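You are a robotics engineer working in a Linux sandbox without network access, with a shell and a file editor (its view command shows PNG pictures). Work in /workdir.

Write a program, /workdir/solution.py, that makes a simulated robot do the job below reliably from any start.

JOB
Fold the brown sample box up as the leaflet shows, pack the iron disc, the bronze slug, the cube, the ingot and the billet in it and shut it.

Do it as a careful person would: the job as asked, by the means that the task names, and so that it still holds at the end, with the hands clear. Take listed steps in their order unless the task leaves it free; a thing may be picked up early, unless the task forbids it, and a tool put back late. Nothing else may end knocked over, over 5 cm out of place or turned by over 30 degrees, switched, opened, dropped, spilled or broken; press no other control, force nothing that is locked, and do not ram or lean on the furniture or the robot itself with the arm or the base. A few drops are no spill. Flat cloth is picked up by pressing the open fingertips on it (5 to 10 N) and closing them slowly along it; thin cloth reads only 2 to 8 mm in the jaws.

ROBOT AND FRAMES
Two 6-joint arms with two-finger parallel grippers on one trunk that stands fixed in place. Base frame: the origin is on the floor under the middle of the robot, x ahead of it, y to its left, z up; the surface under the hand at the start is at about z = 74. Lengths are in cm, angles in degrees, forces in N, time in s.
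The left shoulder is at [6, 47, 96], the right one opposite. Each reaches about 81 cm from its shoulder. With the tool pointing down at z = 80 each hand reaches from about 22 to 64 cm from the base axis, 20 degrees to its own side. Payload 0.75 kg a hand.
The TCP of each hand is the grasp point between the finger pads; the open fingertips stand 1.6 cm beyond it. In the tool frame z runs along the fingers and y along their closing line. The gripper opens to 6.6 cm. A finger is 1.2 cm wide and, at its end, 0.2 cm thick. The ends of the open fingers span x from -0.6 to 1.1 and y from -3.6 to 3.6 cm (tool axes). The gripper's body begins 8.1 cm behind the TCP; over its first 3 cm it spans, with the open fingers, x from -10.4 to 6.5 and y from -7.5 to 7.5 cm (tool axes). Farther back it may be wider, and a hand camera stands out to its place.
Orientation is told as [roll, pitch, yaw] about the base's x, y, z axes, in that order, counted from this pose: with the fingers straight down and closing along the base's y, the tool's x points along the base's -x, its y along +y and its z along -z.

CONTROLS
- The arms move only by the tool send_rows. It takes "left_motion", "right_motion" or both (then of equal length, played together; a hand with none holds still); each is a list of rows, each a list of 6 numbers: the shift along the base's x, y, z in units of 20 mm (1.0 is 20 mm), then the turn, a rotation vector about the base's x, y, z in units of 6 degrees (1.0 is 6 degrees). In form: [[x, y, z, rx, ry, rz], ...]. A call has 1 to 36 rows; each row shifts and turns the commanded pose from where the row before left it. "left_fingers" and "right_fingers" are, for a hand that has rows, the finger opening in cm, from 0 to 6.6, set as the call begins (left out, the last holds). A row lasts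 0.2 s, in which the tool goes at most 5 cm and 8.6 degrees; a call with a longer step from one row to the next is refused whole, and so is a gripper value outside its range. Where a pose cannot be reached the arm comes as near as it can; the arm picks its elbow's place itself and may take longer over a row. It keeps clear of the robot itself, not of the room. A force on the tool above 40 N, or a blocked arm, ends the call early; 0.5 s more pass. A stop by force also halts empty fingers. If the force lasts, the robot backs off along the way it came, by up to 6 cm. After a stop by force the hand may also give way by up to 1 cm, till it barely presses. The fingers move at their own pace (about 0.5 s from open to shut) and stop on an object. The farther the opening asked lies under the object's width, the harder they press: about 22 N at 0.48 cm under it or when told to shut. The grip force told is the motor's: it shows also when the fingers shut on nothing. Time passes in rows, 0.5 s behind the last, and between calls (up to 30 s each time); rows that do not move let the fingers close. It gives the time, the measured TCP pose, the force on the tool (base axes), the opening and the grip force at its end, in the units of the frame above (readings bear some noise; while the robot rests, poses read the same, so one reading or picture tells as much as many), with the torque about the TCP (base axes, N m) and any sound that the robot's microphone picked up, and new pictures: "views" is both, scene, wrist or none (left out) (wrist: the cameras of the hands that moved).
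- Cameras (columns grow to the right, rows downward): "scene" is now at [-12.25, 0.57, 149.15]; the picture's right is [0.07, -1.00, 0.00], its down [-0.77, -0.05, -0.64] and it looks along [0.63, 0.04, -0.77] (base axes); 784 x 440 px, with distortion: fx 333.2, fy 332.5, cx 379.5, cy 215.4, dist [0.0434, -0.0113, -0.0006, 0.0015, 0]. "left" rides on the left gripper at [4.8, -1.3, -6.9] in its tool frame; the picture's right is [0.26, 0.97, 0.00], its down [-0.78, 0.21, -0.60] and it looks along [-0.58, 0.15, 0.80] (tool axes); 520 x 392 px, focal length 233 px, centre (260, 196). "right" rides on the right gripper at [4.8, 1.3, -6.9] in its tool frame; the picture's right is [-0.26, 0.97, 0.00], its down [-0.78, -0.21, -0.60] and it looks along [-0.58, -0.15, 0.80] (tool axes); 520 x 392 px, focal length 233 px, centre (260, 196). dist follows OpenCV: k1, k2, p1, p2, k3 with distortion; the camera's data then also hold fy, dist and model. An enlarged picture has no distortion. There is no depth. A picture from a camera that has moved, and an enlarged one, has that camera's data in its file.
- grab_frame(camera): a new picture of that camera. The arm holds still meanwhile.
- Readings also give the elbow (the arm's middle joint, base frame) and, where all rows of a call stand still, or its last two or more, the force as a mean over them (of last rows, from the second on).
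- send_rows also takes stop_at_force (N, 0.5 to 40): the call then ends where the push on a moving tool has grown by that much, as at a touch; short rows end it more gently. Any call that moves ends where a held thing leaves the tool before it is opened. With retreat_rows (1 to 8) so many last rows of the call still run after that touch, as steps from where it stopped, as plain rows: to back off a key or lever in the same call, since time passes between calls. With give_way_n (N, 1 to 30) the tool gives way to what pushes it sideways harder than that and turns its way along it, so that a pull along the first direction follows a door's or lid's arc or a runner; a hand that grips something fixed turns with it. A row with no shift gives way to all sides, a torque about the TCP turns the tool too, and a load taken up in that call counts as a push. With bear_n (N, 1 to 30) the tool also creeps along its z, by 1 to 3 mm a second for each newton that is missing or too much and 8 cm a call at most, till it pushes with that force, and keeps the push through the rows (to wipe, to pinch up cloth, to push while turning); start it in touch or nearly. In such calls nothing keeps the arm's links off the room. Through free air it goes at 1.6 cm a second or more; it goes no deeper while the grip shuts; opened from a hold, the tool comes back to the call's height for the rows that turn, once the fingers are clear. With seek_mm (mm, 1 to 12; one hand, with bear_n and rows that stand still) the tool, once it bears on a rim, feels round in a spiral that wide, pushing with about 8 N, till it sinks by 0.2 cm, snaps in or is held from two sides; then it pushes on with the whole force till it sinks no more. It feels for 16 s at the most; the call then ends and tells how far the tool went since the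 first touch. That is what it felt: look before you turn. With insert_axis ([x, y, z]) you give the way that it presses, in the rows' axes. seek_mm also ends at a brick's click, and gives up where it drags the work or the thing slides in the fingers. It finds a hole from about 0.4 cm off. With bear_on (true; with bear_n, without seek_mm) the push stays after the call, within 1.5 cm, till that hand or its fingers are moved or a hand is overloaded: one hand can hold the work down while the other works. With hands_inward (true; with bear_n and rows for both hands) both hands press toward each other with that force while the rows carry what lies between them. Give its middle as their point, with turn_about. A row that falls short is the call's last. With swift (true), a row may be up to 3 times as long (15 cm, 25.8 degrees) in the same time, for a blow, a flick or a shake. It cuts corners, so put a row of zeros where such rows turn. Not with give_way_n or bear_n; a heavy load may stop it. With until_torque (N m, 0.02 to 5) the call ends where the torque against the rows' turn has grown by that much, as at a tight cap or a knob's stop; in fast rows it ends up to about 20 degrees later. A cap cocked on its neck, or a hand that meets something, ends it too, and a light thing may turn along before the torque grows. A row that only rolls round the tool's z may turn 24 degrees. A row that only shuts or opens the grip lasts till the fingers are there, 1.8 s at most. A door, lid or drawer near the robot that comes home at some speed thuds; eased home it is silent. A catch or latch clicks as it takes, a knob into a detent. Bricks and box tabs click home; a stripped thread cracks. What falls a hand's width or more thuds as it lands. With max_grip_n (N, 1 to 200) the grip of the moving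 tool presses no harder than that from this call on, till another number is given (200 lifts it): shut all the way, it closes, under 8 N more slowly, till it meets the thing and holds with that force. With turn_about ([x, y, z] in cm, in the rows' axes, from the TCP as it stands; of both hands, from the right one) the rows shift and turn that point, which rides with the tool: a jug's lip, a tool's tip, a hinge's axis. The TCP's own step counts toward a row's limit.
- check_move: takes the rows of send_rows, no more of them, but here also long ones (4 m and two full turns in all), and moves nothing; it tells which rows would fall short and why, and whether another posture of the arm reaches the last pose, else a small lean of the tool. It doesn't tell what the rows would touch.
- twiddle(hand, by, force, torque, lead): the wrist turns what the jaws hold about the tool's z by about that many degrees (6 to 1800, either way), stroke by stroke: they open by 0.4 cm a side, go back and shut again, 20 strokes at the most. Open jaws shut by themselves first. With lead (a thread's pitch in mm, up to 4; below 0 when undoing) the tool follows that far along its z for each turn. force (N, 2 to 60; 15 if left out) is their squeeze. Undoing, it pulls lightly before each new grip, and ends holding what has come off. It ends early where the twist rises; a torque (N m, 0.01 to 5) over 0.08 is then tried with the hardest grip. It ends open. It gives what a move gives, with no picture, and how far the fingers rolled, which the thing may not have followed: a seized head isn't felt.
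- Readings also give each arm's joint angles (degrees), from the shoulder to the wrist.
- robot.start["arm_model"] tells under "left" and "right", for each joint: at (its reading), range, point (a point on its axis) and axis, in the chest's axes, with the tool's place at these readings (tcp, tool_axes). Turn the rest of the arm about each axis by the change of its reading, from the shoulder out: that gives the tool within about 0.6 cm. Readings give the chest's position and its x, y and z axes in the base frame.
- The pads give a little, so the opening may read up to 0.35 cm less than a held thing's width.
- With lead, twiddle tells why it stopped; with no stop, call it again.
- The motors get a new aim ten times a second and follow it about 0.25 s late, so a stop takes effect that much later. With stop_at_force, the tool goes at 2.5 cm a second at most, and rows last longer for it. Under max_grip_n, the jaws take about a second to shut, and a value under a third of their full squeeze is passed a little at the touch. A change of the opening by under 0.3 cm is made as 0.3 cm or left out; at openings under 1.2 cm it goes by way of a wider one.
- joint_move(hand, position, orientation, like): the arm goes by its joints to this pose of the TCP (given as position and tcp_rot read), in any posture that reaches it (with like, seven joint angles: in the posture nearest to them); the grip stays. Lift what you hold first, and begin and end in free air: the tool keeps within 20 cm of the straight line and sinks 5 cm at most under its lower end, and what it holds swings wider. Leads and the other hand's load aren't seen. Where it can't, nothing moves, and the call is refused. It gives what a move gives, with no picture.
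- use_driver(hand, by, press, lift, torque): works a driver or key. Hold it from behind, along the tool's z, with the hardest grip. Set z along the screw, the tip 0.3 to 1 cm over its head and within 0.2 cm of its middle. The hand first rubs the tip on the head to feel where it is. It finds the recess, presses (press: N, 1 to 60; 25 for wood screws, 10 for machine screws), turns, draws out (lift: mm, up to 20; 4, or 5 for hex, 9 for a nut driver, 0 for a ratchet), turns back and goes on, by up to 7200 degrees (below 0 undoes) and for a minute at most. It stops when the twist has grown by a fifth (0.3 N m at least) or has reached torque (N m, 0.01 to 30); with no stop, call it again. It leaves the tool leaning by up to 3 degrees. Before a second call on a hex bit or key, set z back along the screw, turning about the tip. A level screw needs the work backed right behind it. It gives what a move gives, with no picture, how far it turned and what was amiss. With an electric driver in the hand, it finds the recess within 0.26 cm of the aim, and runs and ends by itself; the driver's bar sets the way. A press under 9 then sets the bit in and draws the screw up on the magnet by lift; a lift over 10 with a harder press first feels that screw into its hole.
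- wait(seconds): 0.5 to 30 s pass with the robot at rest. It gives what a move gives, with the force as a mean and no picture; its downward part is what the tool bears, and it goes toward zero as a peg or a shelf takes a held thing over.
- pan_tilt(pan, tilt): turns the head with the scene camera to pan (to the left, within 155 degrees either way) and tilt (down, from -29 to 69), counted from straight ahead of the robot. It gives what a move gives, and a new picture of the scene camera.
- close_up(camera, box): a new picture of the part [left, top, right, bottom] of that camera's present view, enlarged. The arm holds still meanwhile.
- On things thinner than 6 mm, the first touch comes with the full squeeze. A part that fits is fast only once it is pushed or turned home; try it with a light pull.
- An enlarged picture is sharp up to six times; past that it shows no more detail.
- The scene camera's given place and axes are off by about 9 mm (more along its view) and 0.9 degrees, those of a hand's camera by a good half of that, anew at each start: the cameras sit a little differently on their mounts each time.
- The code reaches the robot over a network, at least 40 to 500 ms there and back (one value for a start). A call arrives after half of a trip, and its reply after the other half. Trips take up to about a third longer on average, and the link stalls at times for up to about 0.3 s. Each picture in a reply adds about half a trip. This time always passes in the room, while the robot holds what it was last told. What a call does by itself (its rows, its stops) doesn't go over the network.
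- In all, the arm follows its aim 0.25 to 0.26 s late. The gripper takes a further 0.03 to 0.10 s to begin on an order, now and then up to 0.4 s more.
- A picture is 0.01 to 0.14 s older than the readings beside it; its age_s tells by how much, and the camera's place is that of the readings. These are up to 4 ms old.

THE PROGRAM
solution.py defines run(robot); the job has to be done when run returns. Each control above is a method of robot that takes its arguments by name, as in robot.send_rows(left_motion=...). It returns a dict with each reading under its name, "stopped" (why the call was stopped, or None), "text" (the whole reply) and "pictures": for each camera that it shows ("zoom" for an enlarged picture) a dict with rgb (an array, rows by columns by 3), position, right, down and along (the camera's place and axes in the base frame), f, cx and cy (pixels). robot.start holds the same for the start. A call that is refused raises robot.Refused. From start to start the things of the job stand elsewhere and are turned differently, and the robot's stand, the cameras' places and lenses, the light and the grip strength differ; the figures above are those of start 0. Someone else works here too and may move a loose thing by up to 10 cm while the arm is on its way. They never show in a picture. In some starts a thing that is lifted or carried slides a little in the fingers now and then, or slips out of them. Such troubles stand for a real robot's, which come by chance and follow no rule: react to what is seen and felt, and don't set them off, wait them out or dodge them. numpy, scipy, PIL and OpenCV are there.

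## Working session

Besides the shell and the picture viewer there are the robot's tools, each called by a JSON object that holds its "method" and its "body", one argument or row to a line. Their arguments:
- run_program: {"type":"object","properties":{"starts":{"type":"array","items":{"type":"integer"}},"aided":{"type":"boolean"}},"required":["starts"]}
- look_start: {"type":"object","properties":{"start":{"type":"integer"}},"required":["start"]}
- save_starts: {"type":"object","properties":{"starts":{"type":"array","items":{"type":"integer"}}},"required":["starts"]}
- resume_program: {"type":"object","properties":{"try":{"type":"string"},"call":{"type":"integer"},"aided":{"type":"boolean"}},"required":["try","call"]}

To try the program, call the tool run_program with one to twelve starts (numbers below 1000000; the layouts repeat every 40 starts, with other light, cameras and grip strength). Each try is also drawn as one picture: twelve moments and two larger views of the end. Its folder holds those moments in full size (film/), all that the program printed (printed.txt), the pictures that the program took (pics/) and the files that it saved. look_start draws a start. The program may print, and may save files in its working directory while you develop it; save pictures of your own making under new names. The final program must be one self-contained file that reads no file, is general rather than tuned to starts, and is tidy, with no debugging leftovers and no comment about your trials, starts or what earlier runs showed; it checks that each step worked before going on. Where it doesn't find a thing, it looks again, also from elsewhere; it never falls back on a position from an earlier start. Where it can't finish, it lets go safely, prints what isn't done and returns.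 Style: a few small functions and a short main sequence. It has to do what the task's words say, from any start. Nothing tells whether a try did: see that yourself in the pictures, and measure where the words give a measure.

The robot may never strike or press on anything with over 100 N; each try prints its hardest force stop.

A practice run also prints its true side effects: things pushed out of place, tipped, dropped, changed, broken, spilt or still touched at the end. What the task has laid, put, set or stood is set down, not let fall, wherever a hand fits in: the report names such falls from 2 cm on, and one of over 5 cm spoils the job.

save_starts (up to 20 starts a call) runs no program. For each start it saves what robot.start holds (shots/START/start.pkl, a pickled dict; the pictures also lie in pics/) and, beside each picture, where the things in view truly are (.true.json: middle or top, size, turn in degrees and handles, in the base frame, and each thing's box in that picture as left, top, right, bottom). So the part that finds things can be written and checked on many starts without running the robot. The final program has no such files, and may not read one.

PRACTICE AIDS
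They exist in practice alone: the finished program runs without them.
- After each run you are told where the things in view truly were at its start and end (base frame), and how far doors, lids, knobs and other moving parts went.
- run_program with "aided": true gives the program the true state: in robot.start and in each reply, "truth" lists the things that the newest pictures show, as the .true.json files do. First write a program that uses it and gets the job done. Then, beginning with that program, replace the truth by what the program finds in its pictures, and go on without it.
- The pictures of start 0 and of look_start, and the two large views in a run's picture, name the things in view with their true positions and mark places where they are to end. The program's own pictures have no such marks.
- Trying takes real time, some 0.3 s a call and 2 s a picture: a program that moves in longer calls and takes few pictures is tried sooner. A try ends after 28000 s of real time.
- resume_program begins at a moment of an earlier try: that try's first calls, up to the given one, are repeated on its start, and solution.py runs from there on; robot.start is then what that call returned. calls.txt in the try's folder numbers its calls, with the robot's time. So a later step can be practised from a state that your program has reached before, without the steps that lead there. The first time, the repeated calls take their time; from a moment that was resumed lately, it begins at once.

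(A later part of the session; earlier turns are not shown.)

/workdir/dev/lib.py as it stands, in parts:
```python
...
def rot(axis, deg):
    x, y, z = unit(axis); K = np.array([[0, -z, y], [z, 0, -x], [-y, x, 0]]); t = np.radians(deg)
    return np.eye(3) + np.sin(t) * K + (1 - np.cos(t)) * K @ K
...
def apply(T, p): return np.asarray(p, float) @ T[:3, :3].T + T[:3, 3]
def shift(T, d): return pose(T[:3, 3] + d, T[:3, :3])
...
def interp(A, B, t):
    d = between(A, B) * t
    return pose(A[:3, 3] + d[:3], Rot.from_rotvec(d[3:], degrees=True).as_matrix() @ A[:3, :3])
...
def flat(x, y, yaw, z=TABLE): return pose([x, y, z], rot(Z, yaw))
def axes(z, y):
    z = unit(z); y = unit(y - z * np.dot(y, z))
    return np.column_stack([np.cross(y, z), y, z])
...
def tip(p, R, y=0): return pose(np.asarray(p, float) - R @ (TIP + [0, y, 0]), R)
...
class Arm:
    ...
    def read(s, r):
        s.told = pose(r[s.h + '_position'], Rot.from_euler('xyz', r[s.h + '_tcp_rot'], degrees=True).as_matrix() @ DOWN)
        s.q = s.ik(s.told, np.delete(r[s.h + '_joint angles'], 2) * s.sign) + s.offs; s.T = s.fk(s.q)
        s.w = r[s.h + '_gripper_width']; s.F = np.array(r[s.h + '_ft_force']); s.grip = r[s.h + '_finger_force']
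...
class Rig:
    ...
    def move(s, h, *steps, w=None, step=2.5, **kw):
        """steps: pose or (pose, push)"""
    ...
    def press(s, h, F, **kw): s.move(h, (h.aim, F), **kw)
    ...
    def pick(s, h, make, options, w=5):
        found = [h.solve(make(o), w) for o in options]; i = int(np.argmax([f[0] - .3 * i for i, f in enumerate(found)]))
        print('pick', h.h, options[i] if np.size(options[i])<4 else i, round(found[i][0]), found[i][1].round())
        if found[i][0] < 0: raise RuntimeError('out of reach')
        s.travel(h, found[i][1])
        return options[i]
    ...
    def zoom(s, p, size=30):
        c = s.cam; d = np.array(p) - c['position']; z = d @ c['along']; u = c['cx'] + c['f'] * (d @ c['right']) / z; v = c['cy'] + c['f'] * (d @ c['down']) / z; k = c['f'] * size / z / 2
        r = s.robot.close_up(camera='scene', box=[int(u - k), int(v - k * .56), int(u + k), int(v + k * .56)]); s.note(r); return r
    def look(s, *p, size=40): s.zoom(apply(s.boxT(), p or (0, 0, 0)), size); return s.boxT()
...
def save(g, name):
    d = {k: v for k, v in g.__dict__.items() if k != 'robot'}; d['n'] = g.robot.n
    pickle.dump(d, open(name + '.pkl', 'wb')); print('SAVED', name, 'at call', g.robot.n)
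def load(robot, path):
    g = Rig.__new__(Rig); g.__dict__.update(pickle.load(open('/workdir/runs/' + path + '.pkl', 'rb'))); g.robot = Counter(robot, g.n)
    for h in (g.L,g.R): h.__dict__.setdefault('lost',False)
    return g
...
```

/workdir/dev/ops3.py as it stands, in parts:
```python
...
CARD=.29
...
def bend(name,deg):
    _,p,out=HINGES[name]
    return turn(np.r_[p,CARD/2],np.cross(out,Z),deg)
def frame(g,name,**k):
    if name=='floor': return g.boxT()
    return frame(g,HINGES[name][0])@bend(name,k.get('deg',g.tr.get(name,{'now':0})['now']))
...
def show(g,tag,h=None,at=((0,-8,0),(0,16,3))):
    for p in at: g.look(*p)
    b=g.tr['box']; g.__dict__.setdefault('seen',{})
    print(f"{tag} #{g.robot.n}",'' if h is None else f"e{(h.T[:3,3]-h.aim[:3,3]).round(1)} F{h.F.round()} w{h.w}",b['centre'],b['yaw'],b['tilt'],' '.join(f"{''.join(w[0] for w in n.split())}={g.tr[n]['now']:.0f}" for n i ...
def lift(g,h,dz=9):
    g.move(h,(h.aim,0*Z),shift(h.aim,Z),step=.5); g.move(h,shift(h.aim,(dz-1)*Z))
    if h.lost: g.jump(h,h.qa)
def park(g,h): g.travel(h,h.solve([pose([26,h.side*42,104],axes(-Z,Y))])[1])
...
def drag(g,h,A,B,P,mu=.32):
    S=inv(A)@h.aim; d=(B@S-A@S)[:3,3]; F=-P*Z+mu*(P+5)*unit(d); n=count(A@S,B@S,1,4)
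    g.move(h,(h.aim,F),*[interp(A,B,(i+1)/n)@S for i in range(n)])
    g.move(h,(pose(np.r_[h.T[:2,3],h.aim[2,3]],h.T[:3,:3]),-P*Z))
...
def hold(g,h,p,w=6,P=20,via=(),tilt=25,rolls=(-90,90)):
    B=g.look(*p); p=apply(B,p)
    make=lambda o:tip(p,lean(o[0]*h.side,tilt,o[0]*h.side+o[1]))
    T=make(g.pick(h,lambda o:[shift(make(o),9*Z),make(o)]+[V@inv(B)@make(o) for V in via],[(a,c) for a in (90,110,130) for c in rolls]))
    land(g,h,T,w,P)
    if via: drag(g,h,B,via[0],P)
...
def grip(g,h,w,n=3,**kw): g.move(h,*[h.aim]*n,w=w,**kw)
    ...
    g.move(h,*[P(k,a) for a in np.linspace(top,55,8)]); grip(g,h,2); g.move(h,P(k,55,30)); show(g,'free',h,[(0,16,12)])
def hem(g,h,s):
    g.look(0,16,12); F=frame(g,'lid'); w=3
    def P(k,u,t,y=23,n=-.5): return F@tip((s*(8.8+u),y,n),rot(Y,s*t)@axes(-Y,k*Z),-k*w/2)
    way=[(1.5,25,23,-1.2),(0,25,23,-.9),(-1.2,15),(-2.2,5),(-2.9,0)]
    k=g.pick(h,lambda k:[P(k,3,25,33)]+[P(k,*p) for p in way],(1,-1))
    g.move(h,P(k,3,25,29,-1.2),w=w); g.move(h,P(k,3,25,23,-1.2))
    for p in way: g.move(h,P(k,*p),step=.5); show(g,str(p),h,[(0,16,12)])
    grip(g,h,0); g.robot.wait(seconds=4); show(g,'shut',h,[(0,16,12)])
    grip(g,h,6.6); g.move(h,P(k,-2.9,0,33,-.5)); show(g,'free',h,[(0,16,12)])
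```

```bash
cd /workdir
cat runs/035_start0/solution.py
python - <<'E'
s=open('dev/ops3.py').read()
a=s.index('def hem(')
s=s[:a]+'''def hem(g,h,s):
    g.look(0,16,12); F=frame(g,'lid'); w=2.6
    def P(k,u,t,y=23,n=-.5): return F@tip((s*(8.8+u),y,n),rot(Y,s*t)@axes(-Y,k*Z),-k*w/2)
    way=[(3,25,23,-1),(1.5,25,23,-1),(0,25,23,-.8),(-1.1,15),(-1.8,5),(-1.9,0)]
    k=g.pick(h,lambda k:[P(k,3,25,30)]+[P(k,*p) for p in way],(1,-1))
    g.move(h,P(k,3,25,29,-1),w=w); g.move(h,*[P(k,*p) for p in way],step=.7); show(g,'in',h,[(0,16,12)])
    grip(g,h,0); g.robot.wait(seconds=4); show(g,'shut',h,[(0,16,12)])
    grip(g,h,6.6); g.move(h,P(k,-1.9,0,33,-.5)); show(g,'free',h,[(0,16,12)])
def flap(g,h,top=105):
    g.look(0,20,12); F=frame(g,'lid'); w=2.6
    def P(k,a,y=28.4): return F@bend('lid flap',a)@tip((0,y,CARD/2),axes(-Y,k*Z))
    def Q(k,u,t,n=-.5): return F@tip((0,27.9+u,n),rot(X,t)@axes(-Y,k*Z),-k*w/2)
    way=[(3,25,-1),(1,25,-1),(-.5,25,-.8),(-1.8,15),(-2.6,5),(-2.7,0)]
    k=g.pick(h,lambda k:[P(k,0,34)]+[P(k,a) for a in np.linspace(0,top,6)],(1,-1))
    g.move(h,P(k,0,33),w=4); g.move(h,P(k,0),step=1); grip(g,h,0)
    g.move(h,*[P(k,a) for a in np.linspace(0,top,16)]); show(g,'top',h,[(0,20,12)])
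    g.move(h,*[P(k,a) for a in np.linspace(top,55,8)]); grip(g,h,2); g.move(h,P(k,55,33)); show(g,'free',h,[(0,20,12)]); save(g,'flap')
    g.move(h,Q(k,5,25,-1),w=w); g.move(h,*[Q(k,*p) for p in way],step=.7); show(g,'in',h,[(0,20,12)])
    grip(g,h,0); g.robot.wait(seconds=4); show(g,'shut',h,[(0,20,12)])
    grip(g,h,6.6); g.move(h,Q(k,4,0)); show(g,'free',h,[(0,20,12)])
SLOTS={'iron disc':(-3.4,2.9),'bronze slug':(3.6,2.9),'cube':(0,-2.7),'ingot':(-4.6,-2.7),'billet':(4.4,-2.7)}
def pack(g,h,name):
    g.zoom(g.tr[name]['centre']); t=g.tr[name]; B=g.look(); size=t['size']; w=min(size[:2])
    yaws=[t['yaw']+(90 if size[0]>size[1] else 0)+a for a in ((0,180) if abs(size[0]-size[1])>.3 else (0,90,180,270))]
    def P(o,z): return tip((*t['centre'][:2],z),axes(-Z,rot(Z,o[0])@X))
    def Q(o,z): return B@tip((*SLOTS[name],z),axes(-Z,o[1]*X))
    o=g.pick(h,lambda o:[P(o,84),P(o,75.3),Q(o,9),Q(o,.6)],[(y,k) for y in yaws for k in (1,-1)])
    g.move(h,P(o,79),w=min(6.6,w+2)); g.move(h,P(o,75.4),step=1); grip(g,h,0); print(name,h.w,h.grip)
    g.move(h,P(o,77),P(o,83),Q(o,8),Q(o,2),step=3); g.move(h,Q(o,.6),step=.4); grip(g,h,w+.9); g.move(h,Q(o,2),Q(o,8))
def shut(g,h):
    B=g.look(0,16,8); a0=g.tr['back wall']['now']
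    def P(k,a,y=25.5,n=-.1):
        F=B@bend('back wall',min(a,90))@bend('lid',max(a-90,0))
        return tip(apply(F,(0,y,n)),B[:3,:3]@rot(X,-np.interp(a,[30,90,180],[62,25,8]))@axes(-Z,-k*Y),-k*3.3)
    k=g.pick(h,lambda k:[P(k,a0,31,-1.5)]+[P(k,a) for a in np.linspace(a0,180,8)],(1,-1))
    g.move(h,P(k,a0,30,-1.5),w=6.6); g.move(h,P(k,a0,25.5,-1.5))
    for a,b in ((a0,90),(90,125),(125,145),(145,165),(165,173),(173,180)):
        g.move(h,*[P(k,x) for x in np.linspace(a,b,int((b-a)/4)+2)]); show(g,f'a{b}',h,[(0,0,5)])
    for F in (6,12):
        g.press(h,-F*Z); show(g,f'p{F}',h,[(0,0,5)])
    g.robot.wait(seconds=4); lift(g,h,4); show(g,'free',h,[(0,0,5)])
'''
open('dev/ops3.py','w').write(s)
E
cat > solution.py <<'E'
import sys; sys.path.insert(0,'/workdir/dev')
from ops3 import *
def run(robot):
    g=load(robot,'076_start0/wings'); R=g.R; L=g.L
    hem(g,R,1); lift(g,L); hold(g,L,(0,-3,CARD)); flap(g,R); drag(g,L,g.look(),flat(37,7,180),20); lift(g,L); save(g,'folded')
    for n in SLOTS: pack(g,L,n)
    park(g,L); save(g,'packed')
    shut(g,R); save(g,'shut')
E
```

```text
import sys; sys.path.insert(0,'/workdir/dev')
from ops2 import *
def side(g,s,tilt,lx,F,n,first):
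    h=g.R; B=g.look(); name='right side' if s>0 else 'left side'; out=s*B[:3,0]; k=1
    def P(u,z,t=tilt): return tip(apply(B,(s*(9.15+u),1,z)),rot(X,lx)@rot(np.cross(Z,out),t)@axes(-Z,k*out),k*2)
    if first: g.pick(h,lambda o:[P(5.3,9),P(5,0)],[0])
    g.move(h,P(5.3,1.5),w=4); print('--',tilt,lx,F,n)
    def step(u,z,f,d,n,pr=True):
        g.move(h,(P(u,z),-f*out-d*Z),step=n)
        if pr: g.look(); p=apply(inv(g.boxT())@h.T,TIP+[0,k*2,0]); print(u,z,f,'tip',np.array([s*p[0]-9.15,p[2]]),h.F.round(),g.tr['box']['yaw'],g.tr[name]['now'])
    step(5.3,.05,0,0,.4,0);step(4.2,.05,3,0,.2);step(4.2,.05,F,0,1);step(4.2,.3,F,-2,.15);step(4.2,1.0,F,-2,n)
    g.move(h,(P(5.5,1),0*Z),P(5.5,2),step=.5)
def run(robot):
    g=rig0(robot); R=g.R; L=g.L
    park(g,R)
    b=g.tr['round robin board'];A=flat(*b['centre'][:2],b['yaw'],75)
    slide(g,L,A,shift(A,[2,13,0]),[tip([0,0,0],axes(-Z,k*Y)) for k in (1,-1)],22,.5,6.6)
    park(g,L)
    for i in range(2): slide(g,R,g.look(),flat(40,-11,180),[tip([x,10.4,.29],axes(-Z,k*Y)) for k in (1,-1) for x in (8,-8)],12,.32,6.2)
    g.log('b',R);park(g,R);save(g,'placed')
    hold(g,L,(3,-3,CARD),to=flat(37,-12,180));g.log('hold',L);save(g,'h')
    side(g,-1,0,0,10,.4,1)
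    side(g,-1,-8,0,10,.4,0)
    side(g,-1,8,0,10,.4,0)
    side(g,-1,0,0,3,1,0)
```

{"method": "resume_program", "body": {
  "try": "076_start0",
  "call": 400,
  "aided": true
}}

```text
start 0: the program crashed; ended at 745 s after 79 calls; force stops 0; side effects: samples tray was pushed out of place; picture: runs/077_start0/film.png
truly, at the start (base frame, cm): brown sample box middle [40.3, -19.9, 74.1], turned -179.0 degrees; iron disc middle [47.8, 10.4, 75.9], turned -101.0 degrees; brown sample box inside top [40.3, -20.1, 74.3], turned -179.0 degrees; bronze slug middle [43.4, 18.3, 75.9], turned -94.0 degrees; cube middle [39.4, 10.2, 76.0], turned -87.0 degrees; ingot middle [35.0, 18.1, 75.9], turned -80.0 degrees; billet middle [31.0, 10.0, 75.9], turned -73.0 degrees; round robin board middle [39.2, 14.2, 74.5], turned -89.0 degrees; brown sample box inner wall middle [40.1, -4.4, 74.1], turned to 0.0 degrees (shut 90.0, open 0.0); brown sample box right side middle [28.9, -20.1, 74.1], turned to 0.0 degrees (shut 90.0, open 0.0); brown sample box right front ear middle [28.7, -9.4, 74.1], turned to -0.0 degrees (shut 90.0, open 0.0); brown sample box wall top middle [40.1, -6.9, 74.1], turned to -0.0 degrees (shut 90.0, open 0.0); brown sample box front wall middle [40.1, -9.5, 74.1], turned to -0.0 degrees (shut 90.0, open 0.0); brown sample box right back ear middle [29.0, -30.5, 74.1], turned to 0.0 degrees (shut 90.0, open 0.0); brown sample box back wall middle [40.4, -30.4, 74.1], turned to -0.0 degrees (shut 90.0, open 0.0); brown sample box left side middle [51.7, -19.8, 74.1], turned to 0.0 degrees (shut 90.0, open 0.0)
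truly, at the end (base frame, cm): brown sample box middle [37.4, 6.2, 74.1], turned -179.0 degrees; iron disc middle [40.8, 3.6, 75.2], turned 1.0 degrees; brown sample box inside top [37.4, 6.0, 74.3], turned -179.0 degrees; bronze slug middle [33.8, 3.3, 75.2], turned -88.0 degrees; cube middle [37.2, 9.1, 75.3], turned 1.0 degrees; ingot middle [36.3, 31.5, 75.9], turned -76.0 degrees; billet middle [33.2, 22.1, 75.9], turned -68.0 degrees; brown sample box lid flap middle [37.7, -17.2, 88.4], turned to 54.0 degrees (shut 90.0, open 0.0); round robin board middle [41.1, 26.9, 74.5], turned -85.0 degrees; brown sample box left lid wing middle [46.0, -10.5, 83.1], turned to 100.8 degrees (shut 90.0, open 0.0); brown sample box lid middle [37.6, -11.5, 81.7], turned to 6.5 degrees (shut 90.0, open 0.0); brown sample box wall top middle [37.3, 14.1, 78.6], turned to 92.4 degrees (shut 90.0, open 0.0); brown sample box front wall middle [37.3, 14.4, 76.4], turned to 89.4 degrees (shut 90.0, open 0.0); brown sample box inner wall middle [37.3, 13.7, 76.4], turned to 86.7 degrees (shut 90.0, open 0.0); brown sample box right lid wing middle [29.3, -10.7, 83.1], turned to 102.7 degrees (shut 90.0, open 0.0); brown sample box back wall middle [37.5, -3.8, 75.4], turned to 34.1 degrees (shut 90.0, open 0.0)
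truly, parts that move: brown sample box inner wall turns from 90 (shut) to 0 (open) degrees: 0 at the start, 0 to 90.4 on the way, 86.7 at the end; brown sample box right side turns from 90 (shut) to 0 (open) degrees: 0 at the start, 0 to 89.7 on the way, 89.6 at the end; brown sample box right front ear turns from 90 (shut) to 0 (open) degrees: -0 at the start, -0 to 89.6 on the way, 89.6 at the end; brown sample box wall top turns from 90 (shut) to 0 (open) degrees: -0 at the start, -0 to 92.4 on the way, 92.4 at the end; brown sample box front wall turns from 90 (shut) to 0 (open) degrees: -0 at the start, -0 to 89.4 on the way, 89.4 at the end; brown sample box right back ear turns from 90 (shut) to 0 (open) degrees: 0 at the start, 0 to 95.2 on the way, 95.1 at the end; brown sample box back wall turns from 90 (shut) to 0 (open) degrees: -0 at the start, -0 to 39.8 on the way, 34.1 at the end; brown sample box left side turns from 90 (shut) to 0 (open) degrees: 0 at the start, 0 to 89.4 on the way, 89.4 at the end
pick right 1 17 [ 22.   6. 142. -94. -49. 107.]
in #405 e[-0.3  0.1 -0.2] F[-6. -1.  2.] w2.62 [42.2, 5.3, 74.1] -180.0 0 bw=34 rlw=133
shut #408 e[-0.2  0.1 -0.2] F[-5. -4.  3.] w0.49 [42.2, 5.3, 74.1] -180.0 0 bw=38 rlw=172
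free #411 e[ 0.1  0.  -0.1] F[ 4.  1. -2.] w6.57 [42.2, 5.3, 74.1] -180.0 0 bw=36 rlw=103
pick left (90, -90) 20 [-40.  32.  88. -27.  46.  67.]
pick right 1 12 [  7.  20. 115.  69.  62. -38.]
top #424 e[ 0.1  0.  -0. ] F[-5. -8.  0.] w0.23 [42.3, 5.2, 74.1] 180.0 0 l=2 lf=103
free #428 e[ 0.  -0.1 -0.1] F[-0. -0. -3.] w2.01 [42.3, 5.2, 74.1] 180.0 0 l=0 lf=54
SAVED flap at call 428
in #431 e[ 1.2 -0.9  1.3] F[ -2. -14.  16.] w2.7 [42.7, 5.8, 74.1] -179.0 0 bw=33 l=25
shut #434 e[ 0.1 -0.2 -0. ] F[2. 0. 1.] w0.0 [42.7, 5.8, 74.1] -179.0 0 l=8
free #437 e[ 0.   0.1 -0.1] F[ 5.  2. -3.] w6.57 [42.7, 5.8, 74.1] -179.0 0 bw=38
SAVED folded at call 442
pick left (83.0, 1) 15 [-28.  35.  77.   0.  68. -21.]
iron disc 3.99 21.9
pick left (0.0, -1) 20 [-22.  22. 100.   0.  58.  68.]
bronze slug 3.08 21.8
pick left (-82.0, -1) 20 [-34.  23.  99.   0.  59. 138.]
cube 2.13 22.0
pick left (14.0, -1) 20 [-28.  10. 119.   0.  51.  48.]
ingot 2.58 22.4
Traceback (most recent call last):
  File "solution.py", line 6, in run
    for n in SLOTS: pack(g,L,n)
                    ~~~~^^^^^^^
  File "/workdir/dev/ops3.py", line 140, in pack
    g.move(h,P(o,77),P(o,83),Q(o,8),Q(o,2),step=3); g.move(h,Q(o,.6),step=.4); grip(g,h,w+.9); g.move(h,Q(o,2),Q(o,8))
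    ~~~~~~^^^^^^^^^^^^^^^^^^^^^^^^^^^^^^^^^^^^^^^^
  File "/workdir/dev/lib.py", line 121, in move
    for i in range(0, len(rows), 36): s.took(s.robot.send_rows(**{h.h + '_motion': rows[i:i + 36]}, **kw), h)
                                      ~~~~~~^^^^^^^^^^^^^^^^^^^^^^^^^^^^^^^^^^^^^^^^^^^^^^^^^^^^^^^^^^^^^^^^^
  File "/workdir/dev/lib.py", line 112, in took
    raise RuntimeError('STOP ' + r['stopped'][:200])
RuntimeError: STOP stopped in row 4 (left hand): the held thing left the tool; the commanded pose is now the measured one
```

```bash
cd /workdir
python - <<'E'
s=open('dev/ops3.py').read()
a=s.index('def flap('); b=s.index('SLOTS=')
s=s[:a]+'''def flap(g,h,top=132,start=0):
    B=g.look(0,20,12); F=frame(g,'lid'); a0=g.tr['back wall']['now']
    def P(k,a,y=28.4): return F@bend('back wall',-12*min(a,90)/90*(a>start))@bend('lid flap',a)@tip((0,y,CARD/2),axes(-Y,k*Z))
    k=g.pick(h,lambda k:[P(k,start,34)]+[P(k,a) for a in np.linspace(start,top,6)],(1,-1))
    g.move(h,P(k,start,33),w=3); g.move(h,P(k,start),step=1); grip(g,h,0)
    g.move(h,*[P(k,a) for a in np.linspace(start,top,16)]); g.robot.wait(seconds=4); show(g,'top',h,[(0,20,12)])
    g.move(h,*[P(k,a) for a in np.linspace(top,76,8)]); grip(g,h,2); g.move(h,P(k,76,33)); show(g,'free',h,[(0,20,12)])
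def hem_flap(g,h):
    g.look(0,20,12); F=frame(g,'lid'); w=2.8
    def Q(k,u,t,n=-.5): return F@tip((0,27.9+u,n),rot(X,t)@axes(-Y,k*Z),-k*w/2)
    way=[(3,25,-1),(1,25,-1),(-.5,25,-.8),(-1.8,15),(-2.6,5),(-2.7,0)]
    k=g.pick(h,lambda k:[Q(k,5,25,-1)]+[Q(k,*p) for p in way],(1,-1))
    g.move(h,h.aim,w=w); g.move(h,*[Q(k,*p) for p in way],step=.7); show(g,'in',h,[(0,20,12)])
    grip(g,h,0); g.robot.wait(seconds=4); show(g,'shut',h,[(0,20,12)])
    grip(g,h,6.6); g.move(h,Q(k,4,0)); show(g,'free',h,[(0,20,12)])
'''+s[b:]
open('dev/ops3.py','w').write(s)
E
cat > solution.py <<'E'
import sys; sys.path.insert(0,'/workdir/dev')
from ops3 import *
def run(robot):
    g=load(robot,'077_start0/flap'); R=g.R; L=g.L
    flap(g,R,start=54); park(g,R); drag(g,L,g.look(),flat(37,7,180),20); lift(g,L); save(g,'folded')
    for n in SLOTS:
        for i in range(3):
            try: pack(g,L,n); break
            except RuntimeError as e: print(e,L.w); grip(g,L,6); lift(g,L,4)
    park(g,L); save(g,'packed')
    shut(g,R); save(g,'shut')
E
```

```text
(no output)
```

{"method": "resume_program", "body": {
  "try": "077_start0",
  "call": 428,
  "aided": true
}}

```text
start 0: the program crashed; ended at 783 s after 70 calls; force stops 0; side effects: samples tray was pushed out of place; picture: runs/078_start0/film.png
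truly, at the start (base frame, cm): brown sample box middle [40.3, -19.9, 74.1], turned -179.0 degrees; iron disc middle [47.8, 10.4, 75.9], turned -101.0 degrees; brown sample box inside top [40.3, -20.1, 74.3], turned -179.0 degrees; bronze slug middle [43.4, 18.3, 75.9], turned -94.0 degrees; cube middle [39.4, 10.2, 76.0], turned -87.0 degrees; ingot middle [35.0, 18.1, 75.9], turned -80.0 degrees; billet middle [31.0, 10.0, 75.9], turned -73.0 degrees; round robin board middle [39.2, 14.2, 74.5], turned -89.0 degrees; brown sample box inner wall middle [40.1, -4.4, 74.1], turned to 0.0 degrees (shut 90.0, open 0.0); brown sample box right side middle [28.9, -20.1, 74.1], turned to 0.0 degrees (shut 90.0, open 0.0); brown sample box right front ear middle [28.7, -9.4, 74.1], turned to -0.0 degrees (shut 90.0, open 0.0); brown sample box wall top middle [40.1, -6.9, 74.1], turned to -0.0 degrees (shut 90.0, open 0.0); brown sample box front wall middle [40.1, -9.5, 74.1], turned to -0.0 degrees (shut 90.0, open 0.0); brown sample box right back ear middle [29.0, -30.5, 74.1], turned to 0.0 degrees (shut 90.0, open 0.0); brown sample box back wall middle [40.4, -30.4, 74.1], turned to -0.0 degrees (shut 90.0, open 0.0); brown sample box left side middle [51.7, -19.8, 74.1], turned to 0.0 degrees (shut 90.0, open 0.0)
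truly, at the end (base frame, cm): brown sample box middle [37.6, 6.6, 74.1], turned -180.0 degrees; iron disc middle [40.9, 3.9, 75.2], turned 0.0 degrees; brown sample box inside top [37.6, 6.4, 74.3], turned -180.0 degrees; bronze slug middle [33.9, 3.8, 75.2], turned -89.0 degrees; cube middle [37.5, 9.5, 75.3], turned 0.0 degrees; ingot middle [42.1, 9.3, 75.2], turned -90.0 degrees; billet middle [33.1, 9.6, 75.2], turned 90.0 degrees; brown sample box lid flap middle [37.8, -18.2, 85.8], turned to 76.6 degrees (shut 90.0, open 0.0); round robin board middle [41.1, 26.9, 74.5], turned -85.0 degrees; brown sample box right lid wing middle [29.4, -11.6, 81.9], turned to 102.8 degrees (shut 90.0, open 0.0); brown sample box wall top middle [37.5, 14.5, 78.6], turned to 93.0 degrees (shut 90.0, open 0.0); brown sample box lid middle [37.7, -12.1, 80.3], turned to -1.5 degrees (shut 90.0, open 0.0); brown sample box front wall middle [37.5, 14.8, 76.4], turned to 89.4 degrees (shut 90.0, open 0.0); brown sample box inner wall middle [37.5, 14.1, 76.4], turned to 86.1 degrees (shut 90.0, open 0.0); brown sample box left lid wing middle [46.1, -11.4, 81.9], turned to 100.8 degrees (shut 90.0, open 0.0)
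truly, parts that move: brown sample box inner wall turns from 90 (shut) to 0 (open) degrees: 0 at the start, 0 to 90.4 on the way, 86.1 at the end; brown sample box right side turns from 90 (shut) to 0 (open) degrees: 0 at the start, 0 to 89.6 on the way, 89.6 at the end; brown sample box right front ear turns from 90 (shut) to 0 (open) degrees: -0 at the start, -0 to 89.6 on the way, 89.6 at the end; brown sample box wall top turns from 90 (shut) to 0 (open) degrees: -0 at the start, -0 to 93 on the way, 93 at the end; brown sample box front wall turns from 90 (shut) to 0 (open) degrees: -0 at the start, -0 to 89.4 on the way, 89.4 at the end; brown sample box right back ear turns from 90 (shut) to 0 (open) degrees: 0 at the start, 0 to 95.1 on the way, 95.1 at the end; brown sample box back wall turns from 90 (shut) to 0 (open) degrees: -0 at the start, -0 to 38.5 on the way, 31.1 at the end; brown sample box left side turns from 90 (shut) to 0 (open) degrees: 0 at the start, 0 to 89.5 on the way, 89.5 at the end
pick right -1 0 [  38.   22.   84.   -0.   74. -142.]
top #436 e[-0.1  0.2 -0.1] F[-5. -6.  1.] w0.23 [42.3, 5.3, 74.1] 180.0 0 lf=132
free #440 e[-0.1  0.1 -0.1] F[ 0. -0. -3.] w2.01 [42.3, 5.3, 74.1] 180.0 0 lf=77
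SAVED folded at call 446
pick left (83.0, 1) 15 [-28.  35.  77.   0.  68. -21.]
iron disc 3.99 21.8
pick left (0.0, -1) 20 [-22.  22. 100.   0.  58.  68.]
bronze slug 3.08 22.1
pick left (-82.0, -1) 20 [-34.  23.  99.   0.  59. 138.]
cube 2.13 22.1
pick left (14.0, -1) 20 [-28.  10. 119.   0.  51.  48.]
ingot 2.58 21.9
pick left (22.0, 1) 20 [-43.  14. 112.   0.  53.  25.]
billet 1.75 22.3
SAVED packed at call 497
pick right 1 -18 [ 13.  19. 125.  83.  59. -49.]
Traceback (most recent call last):
  File "solution.py", line 11, in run
    shut(g,R); save(g,'shut')
    ~~~~^^^^^
  File "/workdir/dev/ops3.py", line 149, in shut
    k=g.pick(h,lambda k:[P(k,a0,31,-1.5)]+[P(k,a) for a in np.linspace(a0,180,8)],(1,-1))
  File "/workdir/dev/lib.py", line 138, in pick
    if found[i][0] < 0: raise RuntimeError('out of reach')
                        ^^^^^^^^^^^^^^^^^^^^^^^^^^^^^^^^^^
RuntimeError: out of reach
```

```bash
cd /workdir
cat >> dev/ops3.py <<'E'
def shove(g,h,dy):
    B=g.look()
    def P(k,y,z): return B@tip((0,y,z),rot(X,25)@axes(-Z,k*X))
    k=g.pick(h,lambda k:[P(k,-10.5,9),P(k,-10.5,1.5),P(k,dy-8.6,1.5)],(1,-1))
    g.move(h,P(k,-10.5,5),w=6.6); g.move(h,P(k,-10.5,1.5),P(k,dy-8.6,1.5),step=1); show(g,'shoved',h)
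E
cat > solution.py <<'E'
import sys; sys.path.insert(0,'/workdir/dev')
from ops3 import *
def run(robot):
    g=load(robot,'078_start0/packed'); R=g.R; L=g.L
    shove(g,L,11); lift(g,L); park(g,L); save(g,'shoved')
    shut(g,R); save(g,'shut')
E
```

```text
(no output)
```

{"method": "resume_program", "body": {
  "try": "078_start0",
  "call": 497,
  "aided": true
}}

```text
start 0: the program ran to its end; ended at 826 s after 33 calls; force stops 0; side effects: samples tray was pushed out of place; sample box lid is still touched; picture: runs/079_start0/film.png
truly, at the start (base frame, cm): brown sample box middle [40.3, -19.9, 74.1], turned -179.0 degrees; iron disc middle [47.8, 10.4, 75.9], turned -101.0 degrees; brown sample box inside top [40.3, -20.1, 74.3], turned -179.0 degrees; bronze slug middle [43.4, 18.3, 75.9], turned -94.0 degrees; cube middle [39.4, 10.2, 76.0], turned -87.0 degrees; ingot middle [35.0, 18.1, 75.9], turned -80.0 degrees; billet middle [31.0, 10.0, 75.9], turned -73.0 degrees; round robin board middle [39.2, 14.2, 74.5], turned -89.0 degrees; brown sample box inner wall middle [40.1, -4.4, 74.1], turned to 0.0 degrees (shut 90.0, open 0.0); brown sample box right side middle [28.9, -20.1, 74.1], turned to 0.0 degrees (shut 90.0, open 0.0); brown sample box right front ear middle [28.7, -9.4, 74.1], turned to -0.0 degrees (shut 90.0, open 0.0); brown sample box wall top middle [40.1, -6.9, 74.1], turned to -0.0 degrees (shut 90.0, open 0.0); brown sample box front wall middle [40.1, -9.5, 74.1], turned to -0.0 degrees (shut 90.0, open 0.0); brown sample box right back ear middle [29.0, -30.5, 74.1], turned to 0.0 degrees (shut 90.0, open 0.0); brown sample box back wall middle [40.4, -30.4, 74.1], turned to -0.0 degrees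 (shut 90.0, open 0.0); brown sample box left side middle [51.7, -19.8, 74.1], turned to 0.0 degrees (shut 90.0, open 0.0)
truly, at the end (base frame, cm): brown sample box middle [37.8, -4.0, 74.1], turned 180.0 degrees; brown sample box inside top [37.8, -4.2, 74.3], turned 180.0 degrees; brown sample box lid flap middle [37.8, 3.9, 83.4], turned to 8.7 degrees (shut 90.0, open 0.0); brown sample box wall top middle [37.8, 3.8, 78.6], turned to 92.9 degrees (shut 90.0, open 0.0); brown sample box inner wall middle [37.8, 3.5, 76.4], turned to 86.1 degrees (shut 90.0, open 0.0); brown sample box front wall middle [37.8, 4.2, 76.4], turned to 89.4 degrees (shut 90.0, open 0.0); brown sample box lid middle [37.7, -5.2, 80.9], turned to 77.3 degrees (shut 90.0, open 0.0); brown sample box right front ear middle [31.5, 3.9, 76.4], turned to 89.6 degrees (shut 90.0, open 0.0); brown sample box right lid wing middle [29.4, -4.4, 79.4], turned to 102.8 degrees (shut 90.0, open 0.0); brown sample box left lid wing middle [46.1, -4.5, 79.3], turned to 100.8 degrees (shut 90.0, open 0.0); brown sample box left side middle [46.9, -4.1, 76.4], turned to 89.5 degrees (shut 90.0, open 0.0); brown sample box right side middle [28.6, -4.0, 76.4], turned to 89.6 degrees (shut 90.0, open 0.0); brown sample box back wall middle [37.7, -12.3, 76.4], turned to 85.7 degrees (shut 90.0, open 0.0); brown sample box left back ear middle [44.3, -11.8, 76.4], turned to 92.3 degrees (shut 90.0, open 0.0); brown sample box right back ear middle [31.1, -11.7, 76.4], turned to 92.2 degrees (shut 90.0, open 0.0); round robin board middle [41.1, 26.9, 74.5], turned -85.0 degrees
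truly, parts that move: brown sample box inner wall turns from 90 (shut) to 0 (open) degrees: 0 at the start, 0 to 90.4 on the way, 86.1 at the end; brown sample box right side turns from 90 (shut) to 0 (open) degrees: 0 at the start, 0 to 89.6 on the way, 89.6 at the end; brown sample box right front ear turns from 90 (shut) to 0 (open) degrees: -0 at the start, -0 to 89.6 on the way, 89.6 at the end; brown sample box wall top turns from 90 (shut) to 0 (open) degrees: -0 at the start, -0 to 93 on the way, 92.9 at the end; brown sample box front wall turns from 90 (shut) to 0 (open) degrees: -0 at the start, -0 to 89.8 on the way, 89.4 at the end; brown sample box right back ear turns from 90 (shut) to 0 (open) degrees: 0 at the start, 0 to 95.1 on the way, 92.2 at the end; brown sample box back wall turns from 90 (shut) to 0 (open) degrees: -0 at the start, -0 to 85.7 on the way, 85.7 at the end; brown sample box left side turns from 90 (shut) to 0 (open) degrees: 0 at the start, 0 to 89.5 on the way, 89.5 at the end
pick left 1 20 [-33.  19. 113. -34.  39. -98.]
shoved #503 e[ 0.1  0.2 -0.2] F[-2.  6.  2.] w6.61 [37.6, -4.3, 74.1] 180.0 0 wt=93 iw=86 bw=31
SAVED shoved at call 506
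pick right 1 14 [ -6.  18. 127.  68.  70. -53.]
a90 #512 e[-0.  -0.1 -0.2] F[-4. -4. -1.] w6.57 [37.6, -4.4, 74.1] 180.0 0 bw=84 l=7
a125 #514 e[ 0.1 -0.2 -0. ] F[-4. -8.  0.] w6.61 [37.6, -4.4, 74.1] 180.0 0 l=32
a145 #516 e[ 0.1 -0.1  0. ] F[-4. -8.  1.] w6.57 [37.6, -4.4, 74.1] 180.0 0 l=53
a165 #518 e[ 0.1 -0.2  0. ] F[-5. -9.  0.] w6.57 [37.6, -4.4, 74.1] 180.0 0 l=74
a173 #520 e[ 0.2 -0.   1.1] F[ -7. -13.  11.] w6.61 [37.7, -4.0, 74.1] 180.0 0 l=77
a180 #522 e[ 0.1 -0.   0.6] F[ -7. -12.   8.] w6.61 [37.8, -4.0, 74.1] 180.0 0 l=86 lf=30
p6 #524 e[ 0.1 -0.1  0.3] F[3. 4. 9.] w6.54 [37.8, -4.0, 74.1] 180.0 0 l=89 lf=9
p12 #526 e[ 0.  -0.2  0.1] F[ 5.  7. 19.] w6.5 [37.8, -4.0, 74.1] 180.0 0 l=90 lf=-13
free #530 e[-0.  -0.  -0.3] F[ 0. -1. -3.] w6.57 [37.8, -4.0, 74.1] 180.0 0 l=77 lf=9
SAVED shut at call 530
```

```bash
cd /workdir
cat > solution.py <<'E'
import sys; sys.path.insert(0,'/workdir/dev')
from ops3 import *
def run(robot):
    g=load(robot,'077_start0/flap'); R=g.R; L=g.L
    flap(g,R,start=54); hem_flap(g,R); park(g,R); drag(g,L,g.look(),flat(37,7,180),20); lift(g,L); save(g,'folded')
    if g.tr['lid flap']['now']<85: return
    for n in SLOTS:
        for i in range(3):
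            try: pack(g,L,n); break
            except RuntimeError as e: print(e,L.w); grip(g,L,6); lift(g,L,4)
    shove(g,L,11); lift(g,L); park(g,L); save(g,'shoved')
    shut(g,R); save(g,'shut')
E
```

```text
(no output)
```

{"method": "resume_program", "body": {
  "try": "077_start0",
  "call": 428,
  "aided": true
}}

```text
start 0: the program ran to its end; ended at 713 s after 29 calls; force stops 0; side effects: samples tray was pushed out of place; picture: runs/080_start0/film.png
truly, at the start (base frame, cm): brown sample box middle [40.3, -19.9, 74.1], turned -179.0 degrees; iron disc middle [47.8, 10.4, 75.9], turned -101.0 degrees; brown sample box inside top [40.3, -20.1, 74.3], turned -179.0 degrees; bronze slug middle [43.4, 18.3, 75.9], turned -94.0 degrees; cube middle [39.4, 10.2, 76.0], turned -87.0 degrees; ingot middle [35.0, 18.1, 75.9], turned -80.0 degrees; billet middle [31.0, 10.0, 75.9], turned -73.0 degrees; round robin board middle [39.2, 14.2, 74.5], turned -89.0 degrees; brown sample box inner wall middle [40.1, -4.4, 74.1], turned to 0.0 degrees (shut 90.0, open 0.0); brown sample box right side middle [28.9, -20.1, 74.1], turned to 0.0 degrees (shut 90.0, open 0.0); brown sample box right front ear middle [28.7, -9.4, 74.1], turned to -0.0 degrees (shut 90.0, open 0.0); brown sample box wall top middle [40.1, -6.9, 74.1], turned to -0.0 degrees (shut 90.0, open 0.0); brown sample box front wall middle [40.1, -9.5, 74.1], turned to -0.0 degrees (shut 90.0, open 0.0); brown sample box right back ear middle [29.0, -30.5, 74.1], turned to 0.0 degrees (shut 90.0, open 0.0); brown sample box back wall middle [40.4, -30.4, 74.1], turned to -0.0 degrees (shut 90.0, open 0.0); brown sample box left side middle [51.7, -19.8, 74.1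], turned to 0.0 degrees (shut 90.0, open 0.0)
truly, at the end (base frame, cm): brown sample box middle [37.5, 6.4, 74.1], turned -179.0 degrees; iron disc middle [49.9, 23.7, 75.9], turned -97.0 degrees; brown sample box inside top [37.5, 6.2, 74.3], turned -179.0 degrees; bronze slug middle [45.0, 31.3, 75.9], turned -90.0 degrees; cube middle [41.6, 22.9, 76.0], turned -82.0 degrees; ingot middle [36.5, 31.4, 75.9], turned -76.0 degrees; billet middle [33.2, 22.1, 75.9], turned -68.0 degrees; brown sample box wall top middle [37.4, 14.3, 78.6], turned to 92.4 degrees (shut 90.0, open 0.0); brown sample box inner wall middle [37.4, 13.9, 76.4], turned to 86.7 degrees (shut 90.0, open 0.0); brown sample box front wall middle [37.4, 14.6, 76.4], turned to 89.4 degrees (shut 90.0, open 0.0); brown sample box right front ear middle [31.1, 14.2, 76.4], turned to 89.6 degrees (shut 90.0, open 0.0); brown sample box right side middle [28.4, 6.3, 76.4], turned to 89.6 degrees (shut 90.0, open 0.0); brown sample box left side middle [46.7, 6.5, 76.4], turned to 89.4 degrees (shut 90.0, open 0.0); brown sample box right back ear middle [31.0, -1.3, 76.4], turned to 95.1 degrees (shut 90.0, open 0.0); brown sample box left back ear middle [44.3, -1.2, 76.4], turned to 93.3 degrees (shut 90.0, open 0.0); brown sample box back wall middle [37.6, -3.6, 75.4], turned to 32.7 degrees (shut 90.0, open 0.0)
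truly, parts that move: brown sample box inner wall turns from 90 (shut) to 0 (open) degrees: 0 at the start, 0 to 90.4 on the way, 86.7 at the end; brown sample box right side turns from 90 (shut) to 0 (open) degrees: 0 at the start, 0 to 89.6 on the way, 89.6 at the end; brown sample box right front ear turns from 90 (shut) to 0 (open) degrees: -0 at the start, -0 to 89.6 on the way, 89.6 at the end; brown sample box wall top turns from 90 (shut) to 0 (open) degrees: -0 at the start, -0 to 92.4 on the way, 92.4 at the end; brown sample box front wall turns from 90 (shut) to 0 (open) degrees: -0 at the start, -0 to 89.4 on the way, 89.4 at the end; brown sample box right back ear turns from 90 (shut) to 0 (open) degrees: 0 at the start, 0 to 95.1 on the way, 95.1 at the end; brown sample box back wall turns from 90 (shut) to 0 (open) degrees: -0 at the start, -0 to 36.8 on the way, 32.7 at the end; brown sample box left side turns from 90 (shut) to 0 (open) degrees: 0 at the start, 0 to 89.4 on the way, 89.4 at the end
pick right -1 0 [  38.   22.   84.   -0.   74. -142.]
top #436 e[-0.1  0.2 -0.1] F[-5. -6.  1.] w0.23 [42.3, 5.3, 74.1] 180.0 0 bw=33 lf=132
free #440 e[-0.1  0.1 -0. ] F[-0. -1. -2.] w2.01 [42.3, 5.3, 74.1] 180.0 0 lf=77
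pick right 1 20 [ 18.  17. 109.  42.  51.  -8.]
in #445 e[ 0.1 -0.1 -0.1] F[-0.  0.  1.] w2.77 [42.5, 5.5, 74.1] -179.0 0 l=-8 lf=60
shut #448 e[ 0.  -0.2 -0.2] F[1. 1. 1.] w0.19 [42.5, 5.5, 74.1] -179.0 0 lf=10
free #451 e[ 0.  -0.  -0.2] F[ 5.  1. -3.] w6.61 [42.5, 5.5, 74.1] -179.0 0 lf=30
SAVED folded at call 457
```

```bash
cd /workdir; python - <<'E'
s=open('dev/ops3.py').read()
s=s.replace("""    g.move(h,h.aim,w=w); g.move(h,*[Q(k,*p) for p in way],step=.7); show(g,'in',h,[(0,20,12)])
""","""    g.move(h,Q(k,5,60,5),Q(k,5,25,-1),w=w)
    for p in way: g.move(h,Q(k,*p),step=.7); show(g,str(p),h,[(0,20,12)])
""").replace("""    k=g.pick(h,lambda k:[Q(k,5,25,-1)]+[Q(k,*p) for p in way],(1,-1))
""","""    k=1 if h.aim[:3,1]@Q(1,5,60,5)[:3,1]>0 else -1
""")
open('dev/ops3.py','w').write(s)
E
```

```text
(no output)
```

{"method": "resume_program", "body": {
  "try": "077_start0",
  "call": 428,
  "aided": true
}}

```text
start 0: the program ran to its end; ended at 716 s after 38 calls; force stops 0; side effects: samples tray was pushed out of place; picture: runs/081_start0/film.png
truly, at the start (base frame, cm): brown sample box middle [40.3, -19.9, 74.1], turned -179.0 degrees; iron disc middle [47.8, 10.4, 75.9], turned -101.0 degrees; brown sample box inside top [40.3, -20.1, 74.3], turned -179.0 degrees; bronze slug middle [43.4, 18.3, 75.9], turned -94.0 degrees; cube middle [39.4, 10.2, 76.0], turned -87.0 degrees; ingot middle [35.0, 18.1, 75.9], turned -80.0 degrees; billet middle [31.0, 10.0, 75.9], turned -73.0 degrees; round robin board middle [39.2, 14.2, 74.5], turned -89.0 degrees; brown sample box inner wall middle [40.1, -4.4, 74.1], turned to 0.0 degrees (shut 90.0, open 0.0); brown sample box right side middle [28.9, -20.1, 74.1], turned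 to 0.0 degrees (shut 90.0, open 0.0); brown sample box right front ear middle [28.7, -9.4, 74.1], turned to -0.0 degrees (shut 90.0, open 0.0); brown sample box wall top middle [40.1, -6.9, 74.1], turned to -0.0 degrees (shut 90.0, open 0.0); brown sample box front wall middle [40.1, -9.5, 74.1], turned to -0.0 degrees (shut 90.0, open 0.0); brown sample box right back ear middle [29.0, -30.5, 74.1], turned to 0.0 degrees (shut 90.0, open 0.0); brown sample box back wall middle [40.4, -30.4, 74.1], turned to -0.0 degrees (shut 90.0, open 0.0); brown sample box left side middle [51.7, -19.8, 74.1], turned to 0.0 degrees (shut 90.0, open 0.0)
truly, at the end (base frame, cm): brown sample box middle [37.6, 6.6, 74.1], turned -180.0 degrees; iron disc middle [49.9, 23.7, 75.9], turned -97.0 degrees; brown sample box inside top [37.6, 6.4, 74.3], turned -180.0 degrees; bronze slug middle [45.0, 31.3, 75.9], turned -90.0 degrees; cube middle [41.6, 22.9, 76.0], turned -82.0 degrees; ingot middle [36.5, 31.4, 75.9], turned -76.0 degrees; billet middle [33.2, 22.1, 75.9], turned -68.0 degrees; brown sample box wall top middle [37.5, 14.4, 78.6], turned to 92.8 degrees (shut 90.0, open 0.0); brown sample box inner wall middle [37.5, 14.1, 76.4], turned to 86.2 degrees (shut 90.0, open 0.0); brown sample box front wall middle [37.5, 14.8, 76.4], turned to 89.4 degrees (shut 90.0, open 0.0); brown sample box right front ear middle [31.2, 14.4, 76.4], turned to 89.6 degrees (shut 90.0, open 0.0); brown sample box right side middle [28.4, 6.5, 76.4], turned to 89.6 degrees (shut 90.0, open 0.0); brown sample box left side middle [46.8, 6.7, 76.4], turned to 89.5 degrees (shut 90.0, open 0.0); brown sample box right back ear middle [31.0, -1.1, 76.4], turned to 95.1 degrees (shut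 90.0, open 0.0); brown sample box left back ear middle [44.3, -1.0, 76.4], turned to 93.3 degrees (shut 90.0, open 0.0); brown sample box back wall middle [37.7, -3.5, 75.3], turned to 31.2 degrees (shut 90.0, open 0.0)
truly, parts that move: brown sample box inner wall turns from 90 (shut) to 0 (open) degrees: 0 at the start, 0 to 90.4 on the way, 86.2 at the end; brown sample box right side turns from 90 (shut) to 0 (open) degrees: 0 at the start, 0 to 89.6 on the way, 89.6 at the end; brown sample box right front ear turns from 90 (shut) to 0 (open) degrees: -0 at the start, -0 to 89.6 on the way, 89.6 at the end; brown sample box wall top turns from 90 (shut) to 0 (open) degrees: -0 at the start, -0 to 92.9 on the way, 92.8 at the end; brown sample box front wall turns from 90 (shut) to 0 (open) degrees: -0 at the start, -0 to 89.4 on the way, 89.4 at the end; brown sample box right back ear turns from 90 (shut) to 0 (open) degrees: 0 at the start, 0 to 95.1 on the way, 95.1 at the end; brown sample box back wall turns from 90 (shut) to 0 (open) degrees: -0 at the start, -0 to 33.4 on the way, 31.2 at the end; brown sample box left side turns from 90 (shut) to 0 (open) degrees: 0 at the start, 0 to 89.5 on the way, 89.5 at the end
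pick right -1 0 [  38.   22.   84.   -0.   74. -142.]
top #436 e[-0.1  0.2 -0.1] F[-6. -8.  2.] w0.23 [42.3, 5.3, 74.1] 180.0 0 bw=33 lf=132
free #440 e[-0.1  0.1 -0. ] F[-1. -0. -3.] w2.01 [42.3, 5.3, 74.1] 180.0 0 lf=77
right hand out of reach, approached as far as the arm can: row 8 (row 8: joint 6 at its end (1 is at the shoulder); short by 2.6 cm and 6.0 degrees)
(3, 25, -1) #444 e[0.2 0.9 2.3] F[-4. -2.  0.] w2.81 [42.3, 5.3, 74.1] 180.0 0 
(1, 25, -1) #446 e[0.2 0.9 2.2] F[-4. -3.  0.] w2.81 [42.3, 5.3, 74.1] 180.0 0 
(-0.5, 25, -0.8) #448 e[0.3 0.8 2.3] F[-5. -4.  2.] w2.81 [42.3, 5.3, 74.1] 180.0 0 lf=92
right hand out of reach, approached as far as the arm can: row 2 (row 2: joint 6 at its end (1 is at the shoulder); short by 0.5 cm and 4.0 degrees)
(-1.8, 15) #450 e[0.2 0.4 2.6] F[0. 1. 1.] w2.81 [42.3, 5.3, 74.1] 180.0 0 lf=77
right hand out of reach, approached as far as the arm can: row 1 (row 1: joint 6 at its end (1 is at the shoulder); short by 0.2 cm and 3.0 degrees)
(-2.6, 5) #452 e[0.2 0.1 3.1] F[-1.  0.  2.] w2.81 [42.3, 5.3, 74.1] 180.0 0 
(-2.7, 0) #454 e[0.1 0.3 3.3] F[-1.  0.  2.] w2.81 [42.3, 5.3, 74.1] 180.0 0 
shut #457 e[0.1 0.4 3.2] F[1. 1. 2.] w0.0 [42.3, 5.3, 74.1] 180.0 0 
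right hand out of reach, approached as far as the arm can: row 3 (row 3: joint 6 at its end (1 is at the shoulder); short by 2.3 cm and 0.0 degrees)
free #460 e[0.3 2.6 2.2] F[ 5.  4. -2.] w6.61 [42.3, 5.3, 74.1] 180.0 0 l=-3 lf=70
SAVED folded at call 466
```

```bash
cd /workdir; python - <<'E'
s=open('dev/ops3.py').read()
s=s.replace("""    k=1 if h.aim[:3,1]@Q(1,5,60,5)[:3,1]>0 else -1
""","""    g.move(h,shift(h.aim,8*Z)); k=g.pick(h,lambda k:[Q(k,12,25,3),Q(k,5,25,-1)]+[Q(k,*p) for p in way],(1,-1))
""").replace("g.move(h,Q(k,5,60,5),Q(k,5,25,-1),w=w)","g.move(h,Q(k,5,25,-1),w=w)")
open('dev/ops3.py','w').write(s)
E
cat > solution.py <<'E'
import sys; sys.path.insert(0,'/workdir/dev')
from ops3 import *
def run(robot):
    g=load(robot,'077_start0/flap'); R=g.R; L=g.L
    flap(g,R,start=54); save(g,'flap'); hem_flap(g,R); park(g,R); drag(g,L,g.look(),flat(37,7,180),20); lift(g,L); save(g,'folded')
    if g.tr['lid flap']['now']<85: return
    for n in SLOTS:
        for i in range(3):
            try: pack(g,L,n); break
            except RuntimeError as e: print(e,L.w); grip(g,L,6); lift(g,L,4)
    shove(g,L,11); lift(g,L); park(g,L); save(g,'shoved')
    shut(g,R); save(g,'shut')
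E
```

```text
(no output)
```

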